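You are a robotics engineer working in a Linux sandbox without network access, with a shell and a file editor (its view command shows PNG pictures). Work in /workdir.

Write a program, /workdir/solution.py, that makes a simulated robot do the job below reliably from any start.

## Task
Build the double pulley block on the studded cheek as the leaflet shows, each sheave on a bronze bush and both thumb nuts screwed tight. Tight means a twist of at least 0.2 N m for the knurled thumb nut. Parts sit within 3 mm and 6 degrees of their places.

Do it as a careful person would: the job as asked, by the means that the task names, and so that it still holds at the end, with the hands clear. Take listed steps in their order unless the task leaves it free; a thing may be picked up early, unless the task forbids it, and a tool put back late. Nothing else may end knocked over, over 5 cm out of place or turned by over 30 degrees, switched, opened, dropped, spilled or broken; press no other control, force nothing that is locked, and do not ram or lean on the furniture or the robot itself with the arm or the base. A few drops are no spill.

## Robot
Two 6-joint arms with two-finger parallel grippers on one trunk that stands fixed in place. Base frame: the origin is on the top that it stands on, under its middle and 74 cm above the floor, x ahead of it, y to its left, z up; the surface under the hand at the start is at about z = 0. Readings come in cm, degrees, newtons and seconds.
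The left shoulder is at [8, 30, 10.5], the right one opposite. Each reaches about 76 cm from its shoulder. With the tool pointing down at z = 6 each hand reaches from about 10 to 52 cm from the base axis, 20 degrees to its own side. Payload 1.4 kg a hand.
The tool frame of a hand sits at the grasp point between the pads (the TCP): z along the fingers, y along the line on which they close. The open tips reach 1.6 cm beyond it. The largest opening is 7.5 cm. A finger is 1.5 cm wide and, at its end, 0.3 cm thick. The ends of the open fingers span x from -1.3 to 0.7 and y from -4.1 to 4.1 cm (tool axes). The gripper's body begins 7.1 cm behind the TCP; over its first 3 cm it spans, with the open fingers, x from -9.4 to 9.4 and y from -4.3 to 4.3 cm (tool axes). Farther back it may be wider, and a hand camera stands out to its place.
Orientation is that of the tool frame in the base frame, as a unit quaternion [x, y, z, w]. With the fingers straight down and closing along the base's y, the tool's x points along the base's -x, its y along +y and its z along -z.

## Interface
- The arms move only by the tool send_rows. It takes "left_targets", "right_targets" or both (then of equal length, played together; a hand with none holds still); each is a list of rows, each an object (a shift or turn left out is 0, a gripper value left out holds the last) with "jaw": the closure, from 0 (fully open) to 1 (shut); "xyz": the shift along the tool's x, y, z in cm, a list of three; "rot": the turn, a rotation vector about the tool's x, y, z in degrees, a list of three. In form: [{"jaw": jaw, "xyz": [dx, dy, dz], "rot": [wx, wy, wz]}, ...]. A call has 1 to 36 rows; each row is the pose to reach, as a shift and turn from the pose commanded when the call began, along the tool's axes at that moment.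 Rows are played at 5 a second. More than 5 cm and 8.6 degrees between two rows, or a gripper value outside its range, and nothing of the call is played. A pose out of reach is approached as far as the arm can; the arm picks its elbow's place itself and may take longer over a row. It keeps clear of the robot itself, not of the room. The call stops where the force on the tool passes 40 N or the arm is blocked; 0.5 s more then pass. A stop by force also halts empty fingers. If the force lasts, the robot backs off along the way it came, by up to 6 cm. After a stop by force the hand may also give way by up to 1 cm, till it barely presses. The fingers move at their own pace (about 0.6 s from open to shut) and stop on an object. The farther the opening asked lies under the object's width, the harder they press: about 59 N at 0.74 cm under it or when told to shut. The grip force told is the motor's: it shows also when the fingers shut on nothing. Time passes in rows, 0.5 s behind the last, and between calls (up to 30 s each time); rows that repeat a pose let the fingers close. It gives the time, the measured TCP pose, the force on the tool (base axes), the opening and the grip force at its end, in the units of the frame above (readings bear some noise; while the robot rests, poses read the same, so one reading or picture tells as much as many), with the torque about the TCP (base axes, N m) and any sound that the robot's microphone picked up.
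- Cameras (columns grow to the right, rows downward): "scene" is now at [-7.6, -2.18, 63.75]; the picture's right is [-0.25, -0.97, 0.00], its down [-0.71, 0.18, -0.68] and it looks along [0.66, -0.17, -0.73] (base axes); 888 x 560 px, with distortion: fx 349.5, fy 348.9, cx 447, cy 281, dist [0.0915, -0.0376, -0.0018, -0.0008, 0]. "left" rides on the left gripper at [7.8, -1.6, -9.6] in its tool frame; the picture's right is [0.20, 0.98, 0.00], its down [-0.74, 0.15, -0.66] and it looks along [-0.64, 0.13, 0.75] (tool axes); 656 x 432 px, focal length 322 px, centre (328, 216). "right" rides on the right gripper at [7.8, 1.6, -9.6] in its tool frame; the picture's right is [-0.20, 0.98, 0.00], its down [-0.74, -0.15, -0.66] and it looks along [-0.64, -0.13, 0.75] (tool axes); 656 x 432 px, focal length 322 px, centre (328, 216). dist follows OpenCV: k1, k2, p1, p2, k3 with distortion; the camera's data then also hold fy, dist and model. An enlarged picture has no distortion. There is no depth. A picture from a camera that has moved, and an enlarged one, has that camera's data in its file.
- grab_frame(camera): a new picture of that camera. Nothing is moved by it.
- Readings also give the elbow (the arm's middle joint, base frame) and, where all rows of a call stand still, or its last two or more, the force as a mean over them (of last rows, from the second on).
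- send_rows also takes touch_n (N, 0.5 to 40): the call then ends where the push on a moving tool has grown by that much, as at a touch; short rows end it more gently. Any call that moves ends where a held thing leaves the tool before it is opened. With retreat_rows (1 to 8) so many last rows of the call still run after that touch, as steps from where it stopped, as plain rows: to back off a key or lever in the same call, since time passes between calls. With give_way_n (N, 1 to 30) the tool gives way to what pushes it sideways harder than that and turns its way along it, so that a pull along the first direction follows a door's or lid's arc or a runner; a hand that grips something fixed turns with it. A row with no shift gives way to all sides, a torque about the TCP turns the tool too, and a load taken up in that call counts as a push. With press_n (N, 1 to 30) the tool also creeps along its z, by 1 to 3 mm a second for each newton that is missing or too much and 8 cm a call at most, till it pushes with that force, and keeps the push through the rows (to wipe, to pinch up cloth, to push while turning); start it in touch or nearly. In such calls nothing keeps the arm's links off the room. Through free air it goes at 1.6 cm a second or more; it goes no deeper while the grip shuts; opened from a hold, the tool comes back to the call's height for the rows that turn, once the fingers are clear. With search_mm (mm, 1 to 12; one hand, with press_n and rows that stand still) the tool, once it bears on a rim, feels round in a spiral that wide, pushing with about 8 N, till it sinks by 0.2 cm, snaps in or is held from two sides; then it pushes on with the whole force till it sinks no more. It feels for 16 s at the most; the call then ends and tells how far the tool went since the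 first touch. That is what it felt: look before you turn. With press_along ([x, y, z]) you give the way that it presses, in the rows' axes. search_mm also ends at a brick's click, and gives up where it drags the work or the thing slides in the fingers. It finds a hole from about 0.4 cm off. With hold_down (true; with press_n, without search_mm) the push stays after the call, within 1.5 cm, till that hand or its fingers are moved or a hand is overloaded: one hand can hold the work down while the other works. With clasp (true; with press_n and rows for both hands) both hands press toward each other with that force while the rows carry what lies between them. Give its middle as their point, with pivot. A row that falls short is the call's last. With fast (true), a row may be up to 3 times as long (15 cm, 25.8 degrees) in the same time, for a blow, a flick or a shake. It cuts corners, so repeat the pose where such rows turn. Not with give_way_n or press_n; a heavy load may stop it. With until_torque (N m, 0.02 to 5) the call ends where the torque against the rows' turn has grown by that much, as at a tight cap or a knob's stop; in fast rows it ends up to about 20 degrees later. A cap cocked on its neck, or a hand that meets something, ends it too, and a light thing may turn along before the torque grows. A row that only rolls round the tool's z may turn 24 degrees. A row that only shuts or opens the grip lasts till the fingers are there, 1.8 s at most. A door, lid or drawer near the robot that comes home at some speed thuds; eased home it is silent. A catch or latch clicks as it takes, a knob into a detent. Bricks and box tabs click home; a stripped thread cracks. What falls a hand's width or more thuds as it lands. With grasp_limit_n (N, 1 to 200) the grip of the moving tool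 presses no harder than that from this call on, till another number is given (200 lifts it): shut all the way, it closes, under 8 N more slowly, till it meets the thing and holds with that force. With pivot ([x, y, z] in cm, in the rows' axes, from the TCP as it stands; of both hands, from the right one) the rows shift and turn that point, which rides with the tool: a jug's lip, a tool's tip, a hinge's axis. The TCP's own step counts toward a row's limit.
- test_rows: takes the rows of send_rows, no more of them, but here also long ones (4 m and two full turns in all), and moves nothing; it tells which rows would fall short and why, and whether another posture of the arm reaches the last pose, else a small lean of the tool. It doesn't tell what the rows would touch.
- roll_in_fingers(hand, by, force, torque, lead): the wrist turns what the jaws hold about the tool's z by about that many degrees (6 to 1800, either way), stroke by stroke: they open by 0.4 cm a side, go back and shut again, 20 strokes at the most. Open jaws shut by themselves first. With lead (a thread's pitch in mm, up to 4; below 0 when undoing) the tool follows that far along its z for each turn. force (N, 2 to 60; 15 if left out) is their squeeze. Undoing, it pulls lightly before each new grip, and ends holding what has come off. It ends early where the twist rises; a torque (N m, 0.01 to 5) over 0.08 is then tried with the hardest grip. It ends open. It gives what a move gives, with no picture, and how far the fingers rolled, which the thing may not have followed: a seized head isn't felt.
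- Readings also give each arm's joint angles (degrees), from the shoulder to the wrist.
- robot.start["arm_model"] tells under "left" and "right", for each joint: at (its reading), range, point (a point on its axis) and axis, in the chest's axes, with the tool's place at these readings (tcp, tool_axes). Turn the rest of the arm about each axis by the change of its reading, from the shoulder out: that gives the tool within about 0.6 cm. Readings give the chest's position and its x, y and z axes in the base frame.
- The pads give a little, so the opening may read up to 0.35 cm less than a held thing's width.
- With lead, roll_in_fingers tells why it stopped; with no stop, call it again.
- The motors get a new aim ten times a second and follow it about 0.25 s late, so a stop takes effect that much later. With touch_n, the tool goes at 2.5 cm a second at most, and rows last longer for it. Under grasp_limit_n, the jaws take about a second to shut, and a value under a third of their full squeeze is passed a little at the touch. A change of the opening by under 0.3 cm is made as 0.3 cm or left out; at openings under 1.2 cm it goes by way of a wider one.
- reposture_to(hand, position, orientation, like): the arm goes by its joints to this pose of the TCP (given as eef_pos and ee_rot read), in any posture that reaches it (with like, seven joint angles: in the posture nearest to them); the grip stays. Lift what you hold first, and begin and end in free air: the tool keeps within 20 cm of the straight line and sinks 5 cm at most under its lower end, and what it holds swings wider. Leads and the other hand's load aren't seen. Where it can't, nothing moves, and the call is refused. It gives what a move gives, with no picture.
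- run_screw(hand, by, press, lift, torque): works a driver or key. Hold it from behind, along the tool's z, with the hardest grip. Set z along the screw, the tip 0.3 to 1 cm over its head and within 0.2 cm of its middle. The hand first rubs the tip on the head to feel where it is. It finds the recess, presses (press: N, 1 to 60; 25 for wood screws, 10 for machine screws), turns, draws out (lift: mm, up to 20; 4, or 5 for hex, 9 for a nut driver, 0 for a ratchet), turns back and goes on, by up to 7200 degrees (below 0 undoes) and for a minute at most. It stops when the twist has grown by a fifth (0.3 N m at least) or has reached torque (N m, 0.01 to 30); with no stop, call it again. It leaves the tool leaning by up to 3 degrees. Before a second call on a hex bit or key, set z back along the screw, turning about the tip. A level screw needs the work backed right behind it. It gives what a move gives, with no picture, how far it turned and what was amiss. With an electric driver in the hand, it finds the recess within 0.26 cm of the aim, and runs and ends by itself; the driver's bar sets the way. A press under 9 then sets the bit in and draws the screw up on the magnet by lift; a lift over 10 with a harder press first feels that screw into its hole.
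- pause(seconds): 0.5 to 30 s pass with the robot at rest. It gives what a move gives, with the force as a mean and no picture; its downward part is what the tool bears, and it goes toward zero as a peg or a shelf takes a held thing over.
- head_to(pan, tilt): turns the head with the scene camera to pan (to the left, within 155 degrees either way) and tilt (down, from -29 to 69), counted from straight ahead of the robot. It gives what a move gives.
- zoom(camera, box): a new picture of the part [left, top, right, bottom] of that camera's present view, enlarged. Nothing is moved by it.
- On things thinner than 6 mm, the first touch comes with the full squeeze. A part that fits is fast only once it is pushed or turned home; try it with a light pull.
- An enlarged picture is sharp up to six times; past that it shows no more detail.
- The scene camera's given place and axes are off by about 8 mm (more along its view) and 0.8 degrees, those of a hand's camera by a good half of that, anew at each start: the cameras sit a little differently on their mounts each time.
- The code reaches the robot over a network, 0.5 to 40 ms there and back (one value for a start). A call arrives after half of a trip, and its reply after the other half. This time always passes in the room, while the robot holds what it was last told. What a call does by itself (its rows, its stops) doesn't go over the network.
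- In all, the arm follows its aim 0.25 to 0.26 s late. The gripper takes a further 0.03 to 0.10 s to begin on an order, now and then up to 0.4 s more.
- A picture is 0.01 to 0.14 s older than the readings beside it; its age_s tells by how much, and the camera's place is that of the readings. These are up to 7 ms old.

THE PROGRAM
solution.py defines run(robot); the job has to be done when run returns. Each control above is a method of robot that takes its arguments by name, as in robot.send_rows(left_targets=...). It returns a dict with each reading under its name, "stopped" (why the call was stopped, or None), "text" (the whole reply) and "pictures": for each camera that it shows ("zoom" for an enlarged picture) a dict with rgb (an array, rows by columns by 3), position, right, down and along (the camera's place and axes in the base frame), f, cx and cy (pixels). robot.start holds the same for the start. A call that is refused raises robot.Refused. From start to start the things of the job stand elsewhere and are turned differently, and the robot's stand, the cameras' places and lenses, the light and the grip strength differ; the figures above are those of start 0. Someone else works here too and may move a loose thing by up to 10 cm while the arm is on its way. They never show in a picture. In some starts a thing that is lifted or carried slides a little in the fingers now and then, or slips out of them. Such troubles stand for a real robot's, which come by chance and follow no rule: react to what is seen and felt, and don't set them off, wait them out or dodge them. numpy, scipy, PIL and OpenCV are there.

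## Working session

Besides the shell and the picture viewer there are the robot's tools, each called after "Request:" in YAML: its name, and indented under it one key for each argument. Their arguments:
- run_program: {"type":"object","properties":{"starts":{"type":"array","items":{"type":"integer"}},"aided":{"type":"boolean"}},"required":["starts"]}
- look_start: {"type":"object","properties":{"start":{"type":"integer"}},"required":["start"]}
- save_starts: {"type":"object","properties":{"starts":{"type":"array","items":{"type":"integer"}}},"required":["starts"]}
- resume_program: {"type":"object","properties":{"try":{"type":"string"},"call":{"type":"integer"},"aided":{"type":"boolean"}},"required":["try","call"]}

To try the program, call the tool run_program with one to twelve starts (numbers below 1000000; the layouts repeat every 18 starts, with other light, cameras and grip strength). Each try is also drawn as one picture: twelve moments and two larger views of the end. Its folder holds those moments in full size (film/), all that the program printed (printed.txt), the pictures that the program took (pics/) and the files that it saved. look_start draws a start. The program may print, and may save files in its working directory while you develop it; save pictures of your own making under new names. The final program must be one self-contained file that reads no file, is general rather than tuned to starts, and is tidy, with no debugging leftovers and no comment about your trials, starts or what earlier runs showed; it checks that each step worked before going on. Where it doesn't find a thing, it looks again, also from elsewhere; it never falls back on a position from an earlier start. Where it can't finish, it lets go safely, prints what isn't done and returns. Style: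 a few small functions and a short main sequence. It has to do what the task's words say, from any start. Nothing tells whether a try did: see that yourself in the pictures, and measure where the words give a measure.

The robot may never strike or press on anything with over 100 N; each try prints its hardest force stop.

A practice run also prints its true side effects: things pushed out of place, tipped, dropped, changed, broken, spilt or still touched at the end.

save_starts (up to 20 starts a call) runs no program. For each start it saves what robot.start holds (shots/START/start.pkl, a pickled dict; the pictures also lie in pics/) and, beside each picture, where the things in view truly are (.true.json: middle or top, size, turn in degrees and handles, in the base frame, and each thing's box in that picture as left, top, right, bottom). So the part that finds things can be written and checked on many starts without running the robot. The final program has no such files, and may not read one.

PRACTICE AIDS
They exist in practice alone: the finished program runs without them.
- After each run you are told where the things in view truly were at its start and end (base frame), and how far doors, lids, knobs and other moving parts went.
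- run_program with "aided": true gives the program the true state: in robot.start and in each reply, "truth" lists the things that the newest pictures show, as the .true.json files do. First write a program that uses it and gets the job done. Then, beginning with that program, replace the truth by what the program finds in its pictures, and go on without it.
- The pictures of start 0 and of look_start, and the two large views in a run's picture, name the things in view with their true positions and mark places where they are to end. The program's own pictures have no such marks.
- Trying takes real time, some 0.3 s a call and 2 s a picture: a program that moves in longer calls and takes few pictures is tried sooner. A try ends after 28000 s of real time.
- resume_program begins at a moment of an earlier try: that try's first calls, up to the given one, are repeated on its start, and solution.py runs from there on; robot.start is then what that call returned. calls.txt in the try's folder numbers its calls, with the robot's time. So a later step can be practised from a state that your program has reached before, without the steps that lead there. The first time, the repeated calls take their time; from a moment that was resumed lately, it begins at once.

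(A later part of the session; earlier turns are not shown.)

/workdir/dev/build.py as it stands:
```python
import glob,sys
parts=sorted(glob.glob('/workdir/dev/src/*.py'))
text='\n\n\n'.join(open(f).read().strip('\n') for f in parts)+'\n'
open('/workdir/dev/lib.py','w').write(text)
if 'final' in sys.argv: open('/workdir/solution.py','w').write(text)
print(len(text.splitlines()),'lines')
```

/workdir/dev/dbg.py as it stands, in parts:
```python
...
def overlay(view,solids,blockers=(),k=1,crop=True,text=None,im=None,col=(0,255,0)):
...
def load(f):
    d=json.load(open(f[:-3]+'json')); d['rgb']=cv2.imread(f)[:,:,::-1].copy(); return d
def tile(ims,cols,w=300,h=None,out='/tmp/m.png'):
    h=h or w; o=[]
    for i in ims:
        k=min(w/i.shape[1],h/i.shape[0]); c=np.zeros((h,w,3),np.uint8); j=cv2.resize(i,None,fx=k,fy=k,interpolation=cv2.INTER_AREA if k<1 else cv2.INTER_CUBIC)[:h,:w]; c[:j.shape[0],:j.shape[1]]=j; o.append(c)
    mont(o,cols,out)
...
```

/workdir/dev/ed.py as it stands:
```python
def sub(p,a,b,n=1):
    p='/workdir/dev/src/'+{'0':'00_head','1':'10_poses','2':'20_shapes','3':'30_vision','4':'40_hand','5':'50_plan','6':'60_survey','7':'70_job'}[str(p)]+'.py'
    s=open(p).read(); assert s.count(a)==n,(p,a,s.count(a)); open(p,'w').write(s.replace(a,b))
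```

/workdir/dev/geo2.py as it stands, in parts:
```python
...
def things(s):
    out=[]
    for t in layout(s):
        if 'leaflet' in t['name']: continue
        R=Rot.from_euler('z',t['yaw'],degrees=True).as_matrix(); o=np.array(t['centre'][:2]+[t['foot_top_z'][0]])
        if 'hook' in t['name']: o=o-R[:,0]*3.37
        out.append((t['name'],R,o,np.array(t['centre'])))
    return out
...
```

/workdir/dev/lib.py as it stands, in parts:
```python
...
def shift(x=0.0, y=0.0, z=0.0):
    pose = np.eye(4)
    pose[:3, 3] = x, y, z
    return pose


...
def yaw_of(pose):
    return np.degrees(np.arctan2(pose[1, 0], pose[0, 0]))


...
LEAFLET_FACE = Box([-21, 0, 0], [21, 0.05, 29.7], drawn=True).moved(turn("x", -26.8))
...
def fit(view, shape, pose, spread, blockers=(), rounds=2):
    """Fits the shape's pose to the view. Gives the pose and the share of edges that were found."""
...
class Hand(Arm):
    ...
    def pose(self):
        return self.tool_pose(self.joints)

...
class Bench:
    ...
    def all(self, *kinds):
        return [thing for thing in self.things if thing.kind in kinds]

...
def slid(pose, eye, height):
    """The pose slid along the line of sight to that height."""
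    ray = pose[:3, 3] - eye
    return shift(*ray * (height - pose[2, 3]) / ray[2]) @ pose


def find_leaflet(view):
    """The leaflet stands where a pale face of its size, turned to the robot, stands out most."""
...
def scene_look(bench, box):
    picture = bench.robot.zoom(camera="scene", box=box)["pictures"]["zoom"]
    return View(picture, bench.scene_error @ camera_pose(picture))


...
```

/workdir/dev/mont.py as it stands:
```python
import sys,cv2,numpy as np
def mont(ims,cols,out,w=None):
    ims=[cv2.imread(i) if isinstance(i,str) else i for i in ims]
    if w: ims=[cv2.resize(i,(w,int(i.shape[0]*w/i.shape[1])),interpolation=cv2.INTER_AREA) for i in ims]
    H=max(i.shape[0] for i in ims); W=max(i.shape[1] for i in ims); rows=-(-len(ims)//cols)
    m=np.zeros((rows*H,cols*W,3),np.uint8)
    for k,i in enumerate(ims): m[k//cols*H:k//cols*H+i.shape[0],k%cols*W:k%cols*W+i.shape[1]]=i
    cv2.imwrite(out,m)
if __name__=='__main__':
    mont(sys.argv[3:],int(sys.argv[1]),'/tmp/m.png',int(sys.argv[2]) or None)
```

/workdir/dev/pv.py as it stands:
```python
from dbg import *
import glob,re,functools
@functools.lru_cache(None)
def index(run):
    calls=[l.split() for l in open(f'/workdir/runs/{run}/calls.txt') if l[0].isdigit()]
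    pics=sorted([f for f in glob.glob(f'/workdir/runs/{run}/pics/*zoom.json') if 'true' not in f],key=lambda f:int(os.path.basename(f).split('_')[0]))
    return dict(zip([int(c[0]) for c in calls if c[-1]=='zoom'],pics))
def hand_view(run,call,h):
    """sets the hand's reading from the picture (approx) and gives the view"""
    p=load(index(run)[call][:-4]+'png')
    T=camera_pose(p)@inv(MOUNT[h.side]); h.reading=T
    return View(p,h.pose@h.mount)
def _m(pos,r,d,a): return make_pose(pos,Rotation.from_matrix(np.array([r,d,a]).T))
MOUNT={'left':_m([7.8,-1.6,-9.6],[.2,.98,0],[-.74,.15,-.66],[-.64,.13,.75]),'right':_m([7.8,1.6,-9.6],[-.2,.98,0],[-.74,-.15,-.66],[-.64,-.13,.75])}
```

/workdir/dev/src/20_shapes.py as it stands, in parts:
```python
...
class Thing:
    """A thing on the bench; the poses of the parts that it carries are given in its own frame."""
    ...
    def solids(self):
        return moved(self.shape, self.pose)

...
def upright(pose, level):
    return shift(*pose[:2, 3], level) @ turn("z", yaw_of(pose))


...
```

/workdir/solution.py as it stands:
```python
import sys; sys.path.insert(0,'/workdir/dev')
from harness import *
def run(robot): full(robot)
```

```bash
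cd /workdir && export PYTHONPATH=dev:$PYTHONPATH OMP_NUM_THREADS=1; python3 - <<'EOF'
from ed import sub
sub(6,'''def find_leaflet(view):
    """The leaflet stands where a pale face of its size, turned to the robot, stands out most."""
''','''def find_leaflet(bench, view):
    """The leaflet stands where a pale face of its size, turned to the robot, stands out most.

    Its foot is at a known height, which shows a gross error in the height of the scene camera.
    """
''')
sub(6,'''    pose, _ = fit(view, [LEAFLET_FACE], guess, [0.8, 0.8, 0.8, 0.5, 0.5, 2], rounds=3)
    return Thing("leaflet", upright(slid(pose, view.eye, 0.9), 0))
''','''    pose, quality = fit(view, [LEAFLET_FACE], guess, [0.8, 0.8, 0.8, 0.5, 0.5, 2], rounds=3)
    sunk = np.clip(0.9 - pose[2, 3], -4, 4) * (quality > 0.6)
    rise = sunk - np.clip(sunk, -0.8, 0.8)
    bench.scene_error = shift(z=rise)
    return Thing("leaflet", upright(slid(pose, view.eye, 0.9 - rise), 0))
''')
sub(6,"bench.things.append(find_leaflet(scene_look(","bench.things.append(find_leaflet(bench, scene_look(")
EOF
python3 dev/build.py
for s in 135 140 143; do echo == $s; grep -v '   mv' runs/039_start$s/log.txt | grep -B3 -A9 SETBACK | grep -v -E 'glance|hold|CHECKP|see . cheek' | sed -E 's/(le|ch|ho|ra|to|nu|bu)\([^)]*\)[0-9]* ?//g' | cut -c1-170; done
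```

```text
1599 lines
== 135
[302 441]  grasp sheave right [ 28.91 -27.67   0.  ] tilt0 lean0
[304 450]  see r sheave q0.77 [-0.56  0.09 -0.14 -0.31  0.1   0.02] z-0.14 tilt0.3 true[0.34 0.08] 
[308 453]  see r sheave q0.21 [0. 0. 0. 0. 0. 0.] z-0.14 tilt0.3 true[-3.56 -1.42] 
[308 453] SETBACK the sheave is not where it was < attempt add_part pick sight
[335 459]  SORT st(46,-17,0.0)0 sh(24,-29,0.0)138 wa(48,-19,2.2)133 sp(46,-7,0.0)129 sp(36,-13,0.0)126 wa(46,-16,0.8)109
[335 459]  grasp sheave right [ 23.72 -29.5    0.  ] tilt0 lean0
[338 485]  see r sheave q0.79 [ 0.19  0.29 -0.13 -0.98  0.46  0.09] z-0.13 tilt1.1 true[0.9  0.21] 
[341 487]  see r sheave q0.83 [ 0.01 -0.03  0.03  0.15  0.01  0.06] z-0.10 tilt1.0 true[0.88 0.23] 
--
[468 646]  grasp washer right [ 46.15 -15.97   0.8 ] tilt0 lean0
[470 655]  see r washer q0.93 [-0.21  0.37 -0.07 -0.17  0.12  0.02] z0.73 tilt0.2 true[0.65 0.3 ] 
[472 656]  see r washer q0.00 [0. 0. 0. 0. 0. 0.] z0.73 tilt0.2 true[0.65 0.3 ] 
[472 656] SETBACK the washer is not where it was < attempt add_part pick sight
[501 668]  SORT st(46,-17,0.0)0 wa(49,-19,2.2)134 wa(46,-16,0.8)108
[501 668]  grasp washer right [ 46.03 -15.75   0.8 ] tilt0 lean0
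[503 683]  see r washer q0.93 [-0.13  0.31 -0.09 -0.28  0.08  0.03] z0.71 tilt0.3 true[0.7  0.14] 
[507 686]  see r washer q0.92 [-0.02  0.04  0.04 -0.11 -0.35  0.03] z0.74 tilt0.5 true[0.73 0.1 ] 
== 140
[156 226] STEP 5 putting on a sheave
[156 226]  grasp sheave right [ 55.89 -11.38   0.  ] tilt0 lean18
[158 234]  see r sheave q0.26 [0. 0. 0. 0. 0. 0.] z0.00 tilt0.0 true[-7.09  5.88] 
[158 234] SETBACK the sheave is not where it was < attempt add_part pick sight
[183 244]  SORT st(43,-35,0.0)0 sh(50,-5,0.0)134 sp(44,3,0.0)125 sp(34,-10,0.0)121 wa(43,-38,2.2)120 sp(16,-18,0.0)120 sp(22,-20,0.0)114 sh(15,-40,0.0)0 wa(43,-33,0.8)0
[183 244]  grasp sheave right [50.15 -5.27  0.  ] tilt0 lean10
[187 277]  see r sheave q0.72 [-0.9  -0.59 -0.14 -0.13  0.36 -0.17] z-0.14 tilt0.4 true[-0.45  0.36] 
[187 277]  grasp sheave right [49.25 -5.86 -0.14] tilt0 lean12
[189 284]  see r sheave q0.81 [ 0.18  0.02  0.09  0.04 -0.34  0.11] z-0.05 tilt0.1 true[-0.63  0.34] 
[190 284]  see r sheave q0.79 [-0.02  0.    0.02 -0.12 -0.08 -0.02] z-0.03 tilt0.2 true[-0.61  0.33] 
--
[478 664] STEP 14 putting on a washer
[478 664]  grasp washer right [ 41.99 -33.18   0.8 ] tilt0 lean0
[480 674]  see r washer q0.31 [0. 0. 0. 0. 0. 0.] z0.80 tilt0.0 true[-0.29 -0.22] 
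[480 674] SETBACK the washer is not where it was < attempt add_part pick sight
[507 683]  SORT st(42,-35,0.0)0 wa(42,-38,2.2)120 
[509 695]  SORT st(42,-35,0.0)0 wa(42,-38,2.2)137 
[509 695]  SORT st(42,-35,0.0)0 wa(42,-38,2.2)137 wa(42,-33,1.6 T43)118 
[509 695]  grasp washer right [ 41.78 -33.32   1.58] tilt43 lean40
[511 702]  see r washer q0.86 [ 0.09 -0.24 -0.4   1.44 -1.19  4.82] z1.18 tilt43.8 true[-0.16  0.17] 
[514 705]  see r washer q0.85 [ 0.01 -0.05  0.11  0.75  0.27 -0.41] z1.29 tilt44.6 true[-0.17  0.22] 
[525 730]  grasp washer left [38.08  2.33  0.  ] tilt0 lean0
[530 752]  see l washer q0.80 [-0.31 -0.15 -0.03 -0.05  0.23  0.05] z-0.03 tilt0.2 true[-0.37 -0.18] 
[532 753]  see l washer q0.85 [-0.18 -0.1  -0.    0.05 -0.29 -0.01] z-0.03 tilt0.1 true[-0.19 -0.07] 
== 143
[202 284] STEP 7 putting on a spacer
[202 284]  grasp spacer left [23.54 -0.34  0.  ] tilt0 lean0
[204 291]  see l spacer q0.17 [0. 0. 0. 0. 0. 0.] z0.00 tilt0.0 true[-3.54  5.44] 
[204 291] SETBACK the spacer is not where it was < attempt add_part pick sight
[236 301]  SORT st(45,1,0.0)0 sh(34,-9,0.0)128 wa(43,3,2.2)126 wa(47,-1,2.2)121 sp(16,-2,0.0)116 sp(8,4,0.0)113 sp(6,12,0.0)104
[236 301]  grasp spacer left [16.34 -1.8   0.  ] tilt0 lean0
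[239 341]  see l spacer q0.70 [-0.03 -0.26  0.17 -0.7   0.21  0.03] z0.17 tilt0.7 true[-1.51  0.16] 
[241 342]  see l spacer q0.76 [0.06 0.01 0.02 0.15 0.03 0.04] z0.19 tilt0.6 true[-1.57  0.15] 
```

```bash
cd /workdir && export PYTHONPATH=dev:$PYTHONPATH OMP_NUM_THREADS=1; python3 - <<'EOF'
from dbg import *
import pv
run='039_start135'; B,_=pickle.load(open(f'runs/{run}/cp_14.pkl','rb')); h=B.hands['right']; ims=[]
st=B.all('stand')[0]; print(st.pose[:3,3],yaw_of(st.pose),[w.pose[:3,3] for w in B.all('washer')])
for c in (470,472,507):
    v=pv.hand_view(run,c,h); ims.append(overlay(v,st.solids,crop=False))
tile(ims,3,520,345)
EOF
grep -E '^\[(469|470|471) ' runs/039_start135/log.txt | cut -c1-150
```

```text
[ 46.57 -17.29   0.  ] -44.32618810753093 [array([ 48.7 , -19.45,   2.2 ]), array([ 46.15, -15.97,   0.8 ])]
[469 655]    mv r 24 [ 46.28 -15.78   5.98] miss [ 0.21  0.12  0.28  0.15 -0.39  0.26] F [-3.6, -0.6, 0.2] Mz -0.03 op 3.63 drive
[470 655]  see r washer q0.93 [-0.21  0.37 -0.07 -0.17  0.12  0.02] z0.73 tilt0.2 true[0.65 0.3 ] 
[471 656]    mv r 1 [ 45.79 -15.61   5.7 ] miss [-0.09 -0.09  0.    0.11  0.28 -0.21] F [4.8, 0.4, 0.3] Mz -0.01 op 3.63 settle
```

View /tmp/m.png

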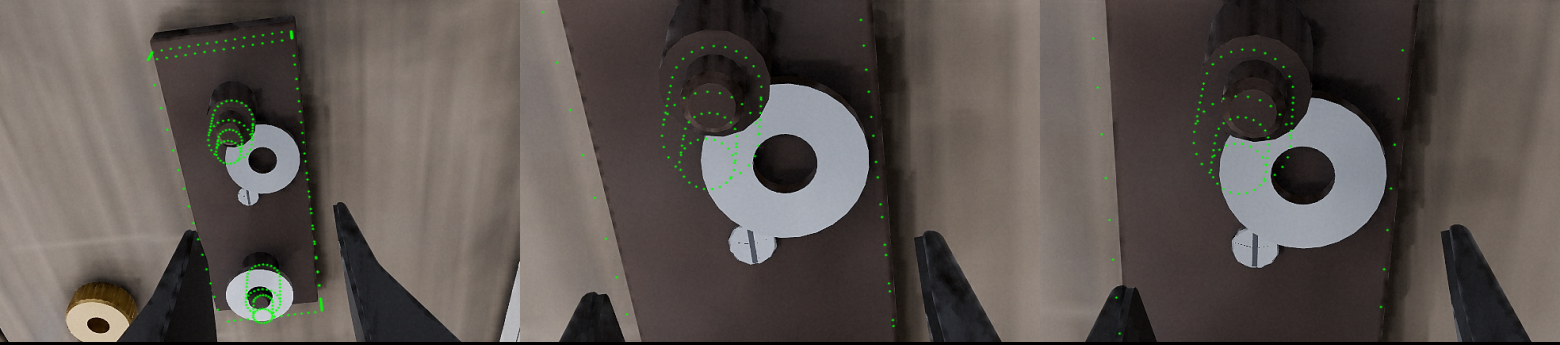

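```bash
cd /workdir && export PYTHONPATH=dev:$PYTHONPATH OMP_NUM_THREADS=1; python3 - <<'EOF'
from ed import sub
sub(6,'''    """The solids that may hide the thing."""
    hands = bench.hands.values()
    return [solid for hand in hands for solid in hand.solids] + bench.solids(thing, *(hand.load for hand in hands))
''','''    """The solids that may hide the thing: the hands, and whatever rises above its foot."""
    hands = bench.hands.values()
    others = bench.solids(thing, *(hand.load for hand in hands))
    higher = [solid for solid in others if solid.pose[2, 3] + solid.high[2] > thing.level + 0.1]
    return [solid for hand in hands for solid in hand.solids] + higher
''')
EOF
python3 dev/build.py
for d in runs/039*; do echo "$(basename $d): $(grep -E ' stroke [0-9]|STEP 19|seat nut' $d/log.txt | sed -E 's/.* stroke ([0-9]+) \((np.)?(True|False).*/\1\3/; s/.*STEP 19.*/|/; s/.*seat nut q([0-9.]+) dz (.*)/[\1 \2]/; s/False//; s/True/!/' | tr '\n' ' ')"; done; grep -h SOUND runs/039*/log.txt | cut -c1-120 | head; grep -h -c 'SHORT' runs/039*/log.txt | tr '\n' ' '; grep -A2 -B1 'STOPPED' runs/039_start134/log.txt | cut -c1-190 | head -20
```

```text
1601 lines
039_start128: [0.63 -0.05] [0.66 -0.10] 183 182 182 182 183 183 183 183 182 182 180 22! 26! [0.63 -0.13] | 128 128 128 128 127 128 129 128 128 128 128 128 127 128 128 118! 5! [0.62 -0.04] 
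039_start133: [0.67 -0.04] [0.65 -0.10] 176 176 177 177 177 176 177 177 176 177 147! 2! [0.61 -0.04] | 92 92 92 91 92 91 91 91 91 92 92 92 91 92 91 91 92 91 91 92 92 91 92 80! 20! [0.64 -0.08] 
039_start134: [0.65 -0.04] [0.70 -0.16] 183 183 183 183 183 183 183 183 183 183 181 12! 17! [0.59 -0.13] | 184 184 185 184 185 184 184 185 184 185 174! 52! [0.65 -0.06] 
039_start135: [0.71 -0.05] [0.86 0.01] 79 80 79 80 80 79 80 79 79 80 80 80 80 79 80 79 80 79 80 80 79 80 80 79 41! 9! [0.65 -0.04] | 187 188 188 187 188 187 188 187 188 187 137! 17! [0.62 -0.19] 
039_start136: [0.69 -0.05] [0.68 -0.22] 182 182 183 182 182 182 182 182 182 183 150! 1! [0.66 -0.17] | 110 110 110 110 110 110 109 110 110 110 110 110 110 110 110 110 109 110 47! 11! [0.57 -0.06] 
039_start140: [0.65 -0.01] [0.69 -0.13] 82 82 82 80 81 82 82 82 81 81 82 82 82 82 82 82 82 82 81 81 81 81 82 81 15! 21! [0.61 -0.10] | 182 181 182 182 182 181 181 183 182 182 181 60! 20! [0.61 -0.03] 
039_start143: [0.68 -0.02] [0.62 -0.13] 175 175 175 175 174 176 175 175 175 174 135! 22! [0.59 -0.08] | 186 186 186 186 186 186 186 185 186 186 184 70! 5! [0.60 -0.07] 
039_start144: [0.65 -0.08] [0.67 -0.12] 74 74 75 74 75 75 74 74 75 74 75 75 74 74 75 75 73 74 74 75 74 74 75 74 75 74 73 41! 6! [0.60 -0.23] | 188 188 188 187 187 187 188 188 188 188 187 34! 30! [0.58 -0.04] 
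0 0 0 7 0 0 0 4 [665 1044]    mv r 2 [24.82 -5.4   8.21] miss [-0.    0.08  0.11  0.45 -0.1  -0.12] F [0.9, 0.3, 0.3] Mz -0.03 op 2.33 stroke
[666 1046] STOPPED send_rows stopped in row 3 (right hand): the torque grew by the amount asked; the commanded pose is now the measured one
[666 1046]    mv r 27 [24.3  -5.08  8.21] miss [  -0.89   -0.02    0.08   -3.67    0.18 -172.28] F [0.6, 1.5, 1.1] Mz -0.06 op 2.33 stroke
[667 1047]    mv r 2 [24.35 -5.09  8.19] miss [ 0.05 -0.   -0.02 -0.02 -0.1   0.84] F [1.2, 1.7, 0.9] Mz -0.03 op 4.22 stroke
--
[672 1052]    mv r 2 [24.08 -4.95  8.1 ] miss [-0.08  0.06 -0.    0.04  0.23  0.47] F [0.7, -1.0, 0.0] Mz 0.0 op 2.45 stroke
[673 1054] STOPPED send_rows stopped in row 3 (right hand): the torque grew by the amount asked; the commanded pose is now the measured one
[673 1054]    mv r 27 [23.75 -4.64  8.13] miss [  -0.74   -0.02   -0.03   -2.48   -0.27 -176.88] F [1.1, 2.5, -0.1] Mz -0.22 op 2.29 stroke
[674 1055]    mv r 2 [23.78 -4.67  8.12] miss [ 0.03 -0.03 -0.02 -0.18 -0.17  0.26] F [1.0, 2.2, 0.9] Mz -0.03 op 4.19 stroke
--
[761 1255]    mv l 2 [26.53  4.49  8.07] miss [-0.02  0.03 -0.03  0.06  0.15  0.1 ] F [0.6, -1.8, 0.1] Mz -0.06 op 2.48 stroke
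[762 1263] STOPPED send_rows stopped in row 27 (left hand): the torque grew by the amount asked; the commanded pose is now the measured one
[762 1263]    mv l 27 [26.44  4.13  8.03] miss [ 0.04 -0.23 -0.01 -1.23  0.26 10.77] F [-0.3, 1.9, -1.6] Mz -0.16 op 2.29 stroke
[763 1264]    mv l 2 [26.43  4.15  8.04] miss [-0.01  0.03  0.01 -0.01  0.01  0.36] F [-0.7, 1.6, 0.9] Mz -0.06 op 4.19 stroke
--
[767 1271]    mv l 2 [26.79  4.5   7.93] miss [-0.02 -0.04  0.   -0.21 -0.09  0.  ] F [1.1, 0.0, -0.5] Mz -0.06 op 2.42 stroke
[768 1275] STOPPED send_rows stopped in row 9 (left hand): the torque grew by the amount asked; the commanded pose is now the measured one
[768 1275]    mv l 27 [27.09  4.23  7.94] miss [  0.69  -0.13   0.03  -1.61   0.18 146.36] F [0.6, -1.3, 0.0] Mz -0.11 op 2.29 stroke
[769 1276]    mv l 2 [27.09  4.25  7.94] miss [0.   0.02 0.   0.   0.   0.  ] F [0.5, -0.7, 0.5] Mz -0.07 op 4.19 stroke
```

```bash
cd /workdir && cat dev/build.py dev/ed.py; awk 'length>120 {print FILENAME":"FNR": "length}' dev/src/*.py | wc -l;  awk 'length>120 {print substr(FILENAME,9,1)":"FNR": "$0}' dev/src/*.py; python3 -m pyflakes dev/lib.py 2>&1 | head
```

```text
import glob,sys
parts=sorted(glob.glob('/workdir/dev/src/*.py'))
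text='\n\n\n'.join(open(f).read().strip('\n') for f in parts)+'\n'
open('/workdir/dev/lib.py','w').write(text)
if 'final' in sys.argv: open('/workdir/solution.py','w').write(text)
print(len(text.splitlines()),'lines')
def sub(p,a,b,n=1):
    p='/workdir/dev/src/'+{'0':'00_head','1':'10_poses','2':'20_shapes','3':'30_vision','4':'40_hand','5':'50_plan','6':'60_survey','7':'70_job'}[str(p)]+'.py'
    s=open(p).read(); assert s.count(a)==n,(p,a,s.count(a)); open(p,'w').write(s.replace(a,b))
37
2:70:             heights = np.linspace(self.low[2] + inset, self.high[2] - inset, max(int(5 * (self.high[2] - self.low[2])) - 1, 3))
2:129: HOOK_LINE = np.array([[10.75 + 1.85 * np.cos(angle), 1.85 * np.sin(angle), 0.8] for angle in np.linspace(-0.5, 2.8, 16)])
2:139:     + [Round([(0.396, 0.8), (0.396, 5.78), (0.396, STUD_TOP - 0.21), (0.24, STUD_TOP)], x=x) for x in (-STUD_X, STUD_X)],
2:142:     "rack": [Box([-7, -3.6, 0], [13.7, 12.2, 0.8])] + [Box([x - 0.6, -3.6, 0], [x + 0.6, 12.2, 1.8]) for x in (-2, 4.2)],
3:103:         probe = EdgeProbe(view, apply(pose, edges[0]), edges[1] @ pose[:3, :3].T, pose[:3, 3]) if len(edges[0]) else None
5:26:     points = np.vstack([apply(held @ solid.pose, line[::3]) for solid in SHAPES[kind] for line in solid.lines([99, 0, 0])])
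5:72:     hands = np.array([apply(inv(arm.links(posture)[0]), points[:len(balls), :3]) for posture, points in zip(postures, bodies)])
5:118:         leans = {lean: 0.3 * min(abs(lean), 180 if thing.kind == "nut" else 180 - abs(lean)) for lean in range(-150, 151, 5)}
5:120:     ways = [(local, cost) for local, cost in ways if abs((thing.pose @ local)[2, 1]) < 0.25 < -(thing.pose @ local)[2, 2]]
5:150:     costs = rate(arm, paths, balls, solids) + hindrance(arm, viewing, np.vstack([balls, load_balls(kind, held)]), solids)
5:168:         yield 3, *(via(end, top + random.uniform(0, 12), random.uniform(-4, 10)) + random.normal(0, [10, 0, 0, 6, 0, 25])
5:194:     rim = np.array([[x, y, 0.9] for x, y in ((-5, 0), (-2.5, 1), (0, 1.3), (2.5, 1), (5, 0), (2.5, -1), (0, -1.3), (-2.5, -1))])
5:211:              for swing in range(-60, 61, 8) for out in range(24, 45, 5) for roll in (-90, 0, 90) for lean in range(-45, 51, 5)]
5:236:         worker = [Balls(np.vstack([body(arm, arm.joints_for(shift(z=z) @ grip), balls) for z in (0, 3)])) for grip in grips]
5:237:         costs = rate(helper, [[fork, shift(z=3) @ fork] for fork in forks], hand_balls(helper.side, NUT_OPENING), solids)
6:95:         guesses += found or [fit(view, thing.shape, start, [reach / 3, reach / 3, 0.2, 1, 1, swivel / 10], blockers, 4)[0]]
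6:132:     points = [[[radius * np.cos(angle), radius * np.sin(angle), 0 if underside else height_of("nut")] for radius in radii]
6:153:     fits = [fit(view, load.shape, centred, [0.2 * wide, 0.1, 0.2 * wide, 3, 3 * wide, 3], fingers(gripped_width(load.kind)), rounds)
6:167:     others = moved(SHAPES["cheek"] + [solid for other in block.parts if other is not part for solid in other.solids], block.pose)
6:179:     poses = [above @ turn("y", -lean - more) @ turn("z", roll) @ DOWN @ shift(ahead, aside, -6.5) for more in range(0, 41, 8)]
6:180:     costs = rate(hand, [[pose] for pose in poses], hand.balls(FULL_OPENING), bench.solids(hand.load)) + range(len(poses))
6:207: COUNTS = {"cheek": 1, "hook plate": 1, "top cheek": 1, "stand": 1, "sheave": 2, "nut": 2, "washer": 2, "bush": 2, "spacer": 4}
6:209:             ([20, -5, 98, -8, 0, 0], 7.5), ([-70, -5, 98, -8, 0, 0], 7.5), ([-25, -5, 98, -8, 0, 0], 7.5)]  # joints, opening
6:225:     border = np.array([(a, 0, b) for end in (-1, 1) for step in np.linspace(-1, 1, 9) for a, b in ((end, step), (step, end))])
6:229:         inside, outside = (view.sample(view.pixels(places[:, None] + apply(turn("z", yaw), ring)), pale) for ring in rings)
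6:254:     squares = [middle for middle in squares if whole.shows(middle) and norm(middle[:2] - whole.eye[:2]) < 1.6 * whole.eye[2]
6:257:     return [(middle, 10, hand.look(middle, 30) if hand else scene_look(bench, whole.box_round(middle, 30))) for middle in squares]
6:271:     """Sets of pictures of the bench, each from elsewhere or with an arm elsewhere, for as long as things are missing."""
6:299:             guesses += [(score, pose, view) for score, pose in (search(view, shape, poses, half / count + 0.2, 3) if poses else [])]
6:317:     light, _, yellow = np.median(view.sample(view.pixels(apply(pose, circle(0.8 * half_width, height / 2)))[None])[0], axis=0)
6:319:               "top cheek": yellow + 12, "hook plate": -10 - yellow, "stand": light - 0.75 * np.median(view.lab[::8, ::8, 0])}
6:335:     turns = [shift(z=height) @ turn("z", yaw_of(known.pose) + yaw) for yaw in (range(-90, 90, 9) if kind in OBLONG else [0])]
6:343:         for name, place, flaw in [(kind, pose, 0)] + [("hook plate", end, hook_mismatch(view, end) / 10) for end in ends]:
6:367:         if (abs(apply(inv(prop.pose), resting[:3, 3]) - (prop.high + prop.low) / 2) < (prop.high - prop.low) / 2)[:2].all():
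6:426:             finds += [find for find in more if not hidden(apply(find[2], circle(0.6, height_of(find[1]))), find[3], arms).any()]
7:107:             hand.move(*[shift(x, y) @ low for x, y, _ in circle(radius, 0)[::2] if radius], low, pace=0.4, touching=True)
7:249:         hand.move(*[hand.tool_pose(joints) for a, b in zip(corners, corners[1:]) for joints in np.linspace(a, b, 6)[1:]])
python3.13: No module named pyflakes
```

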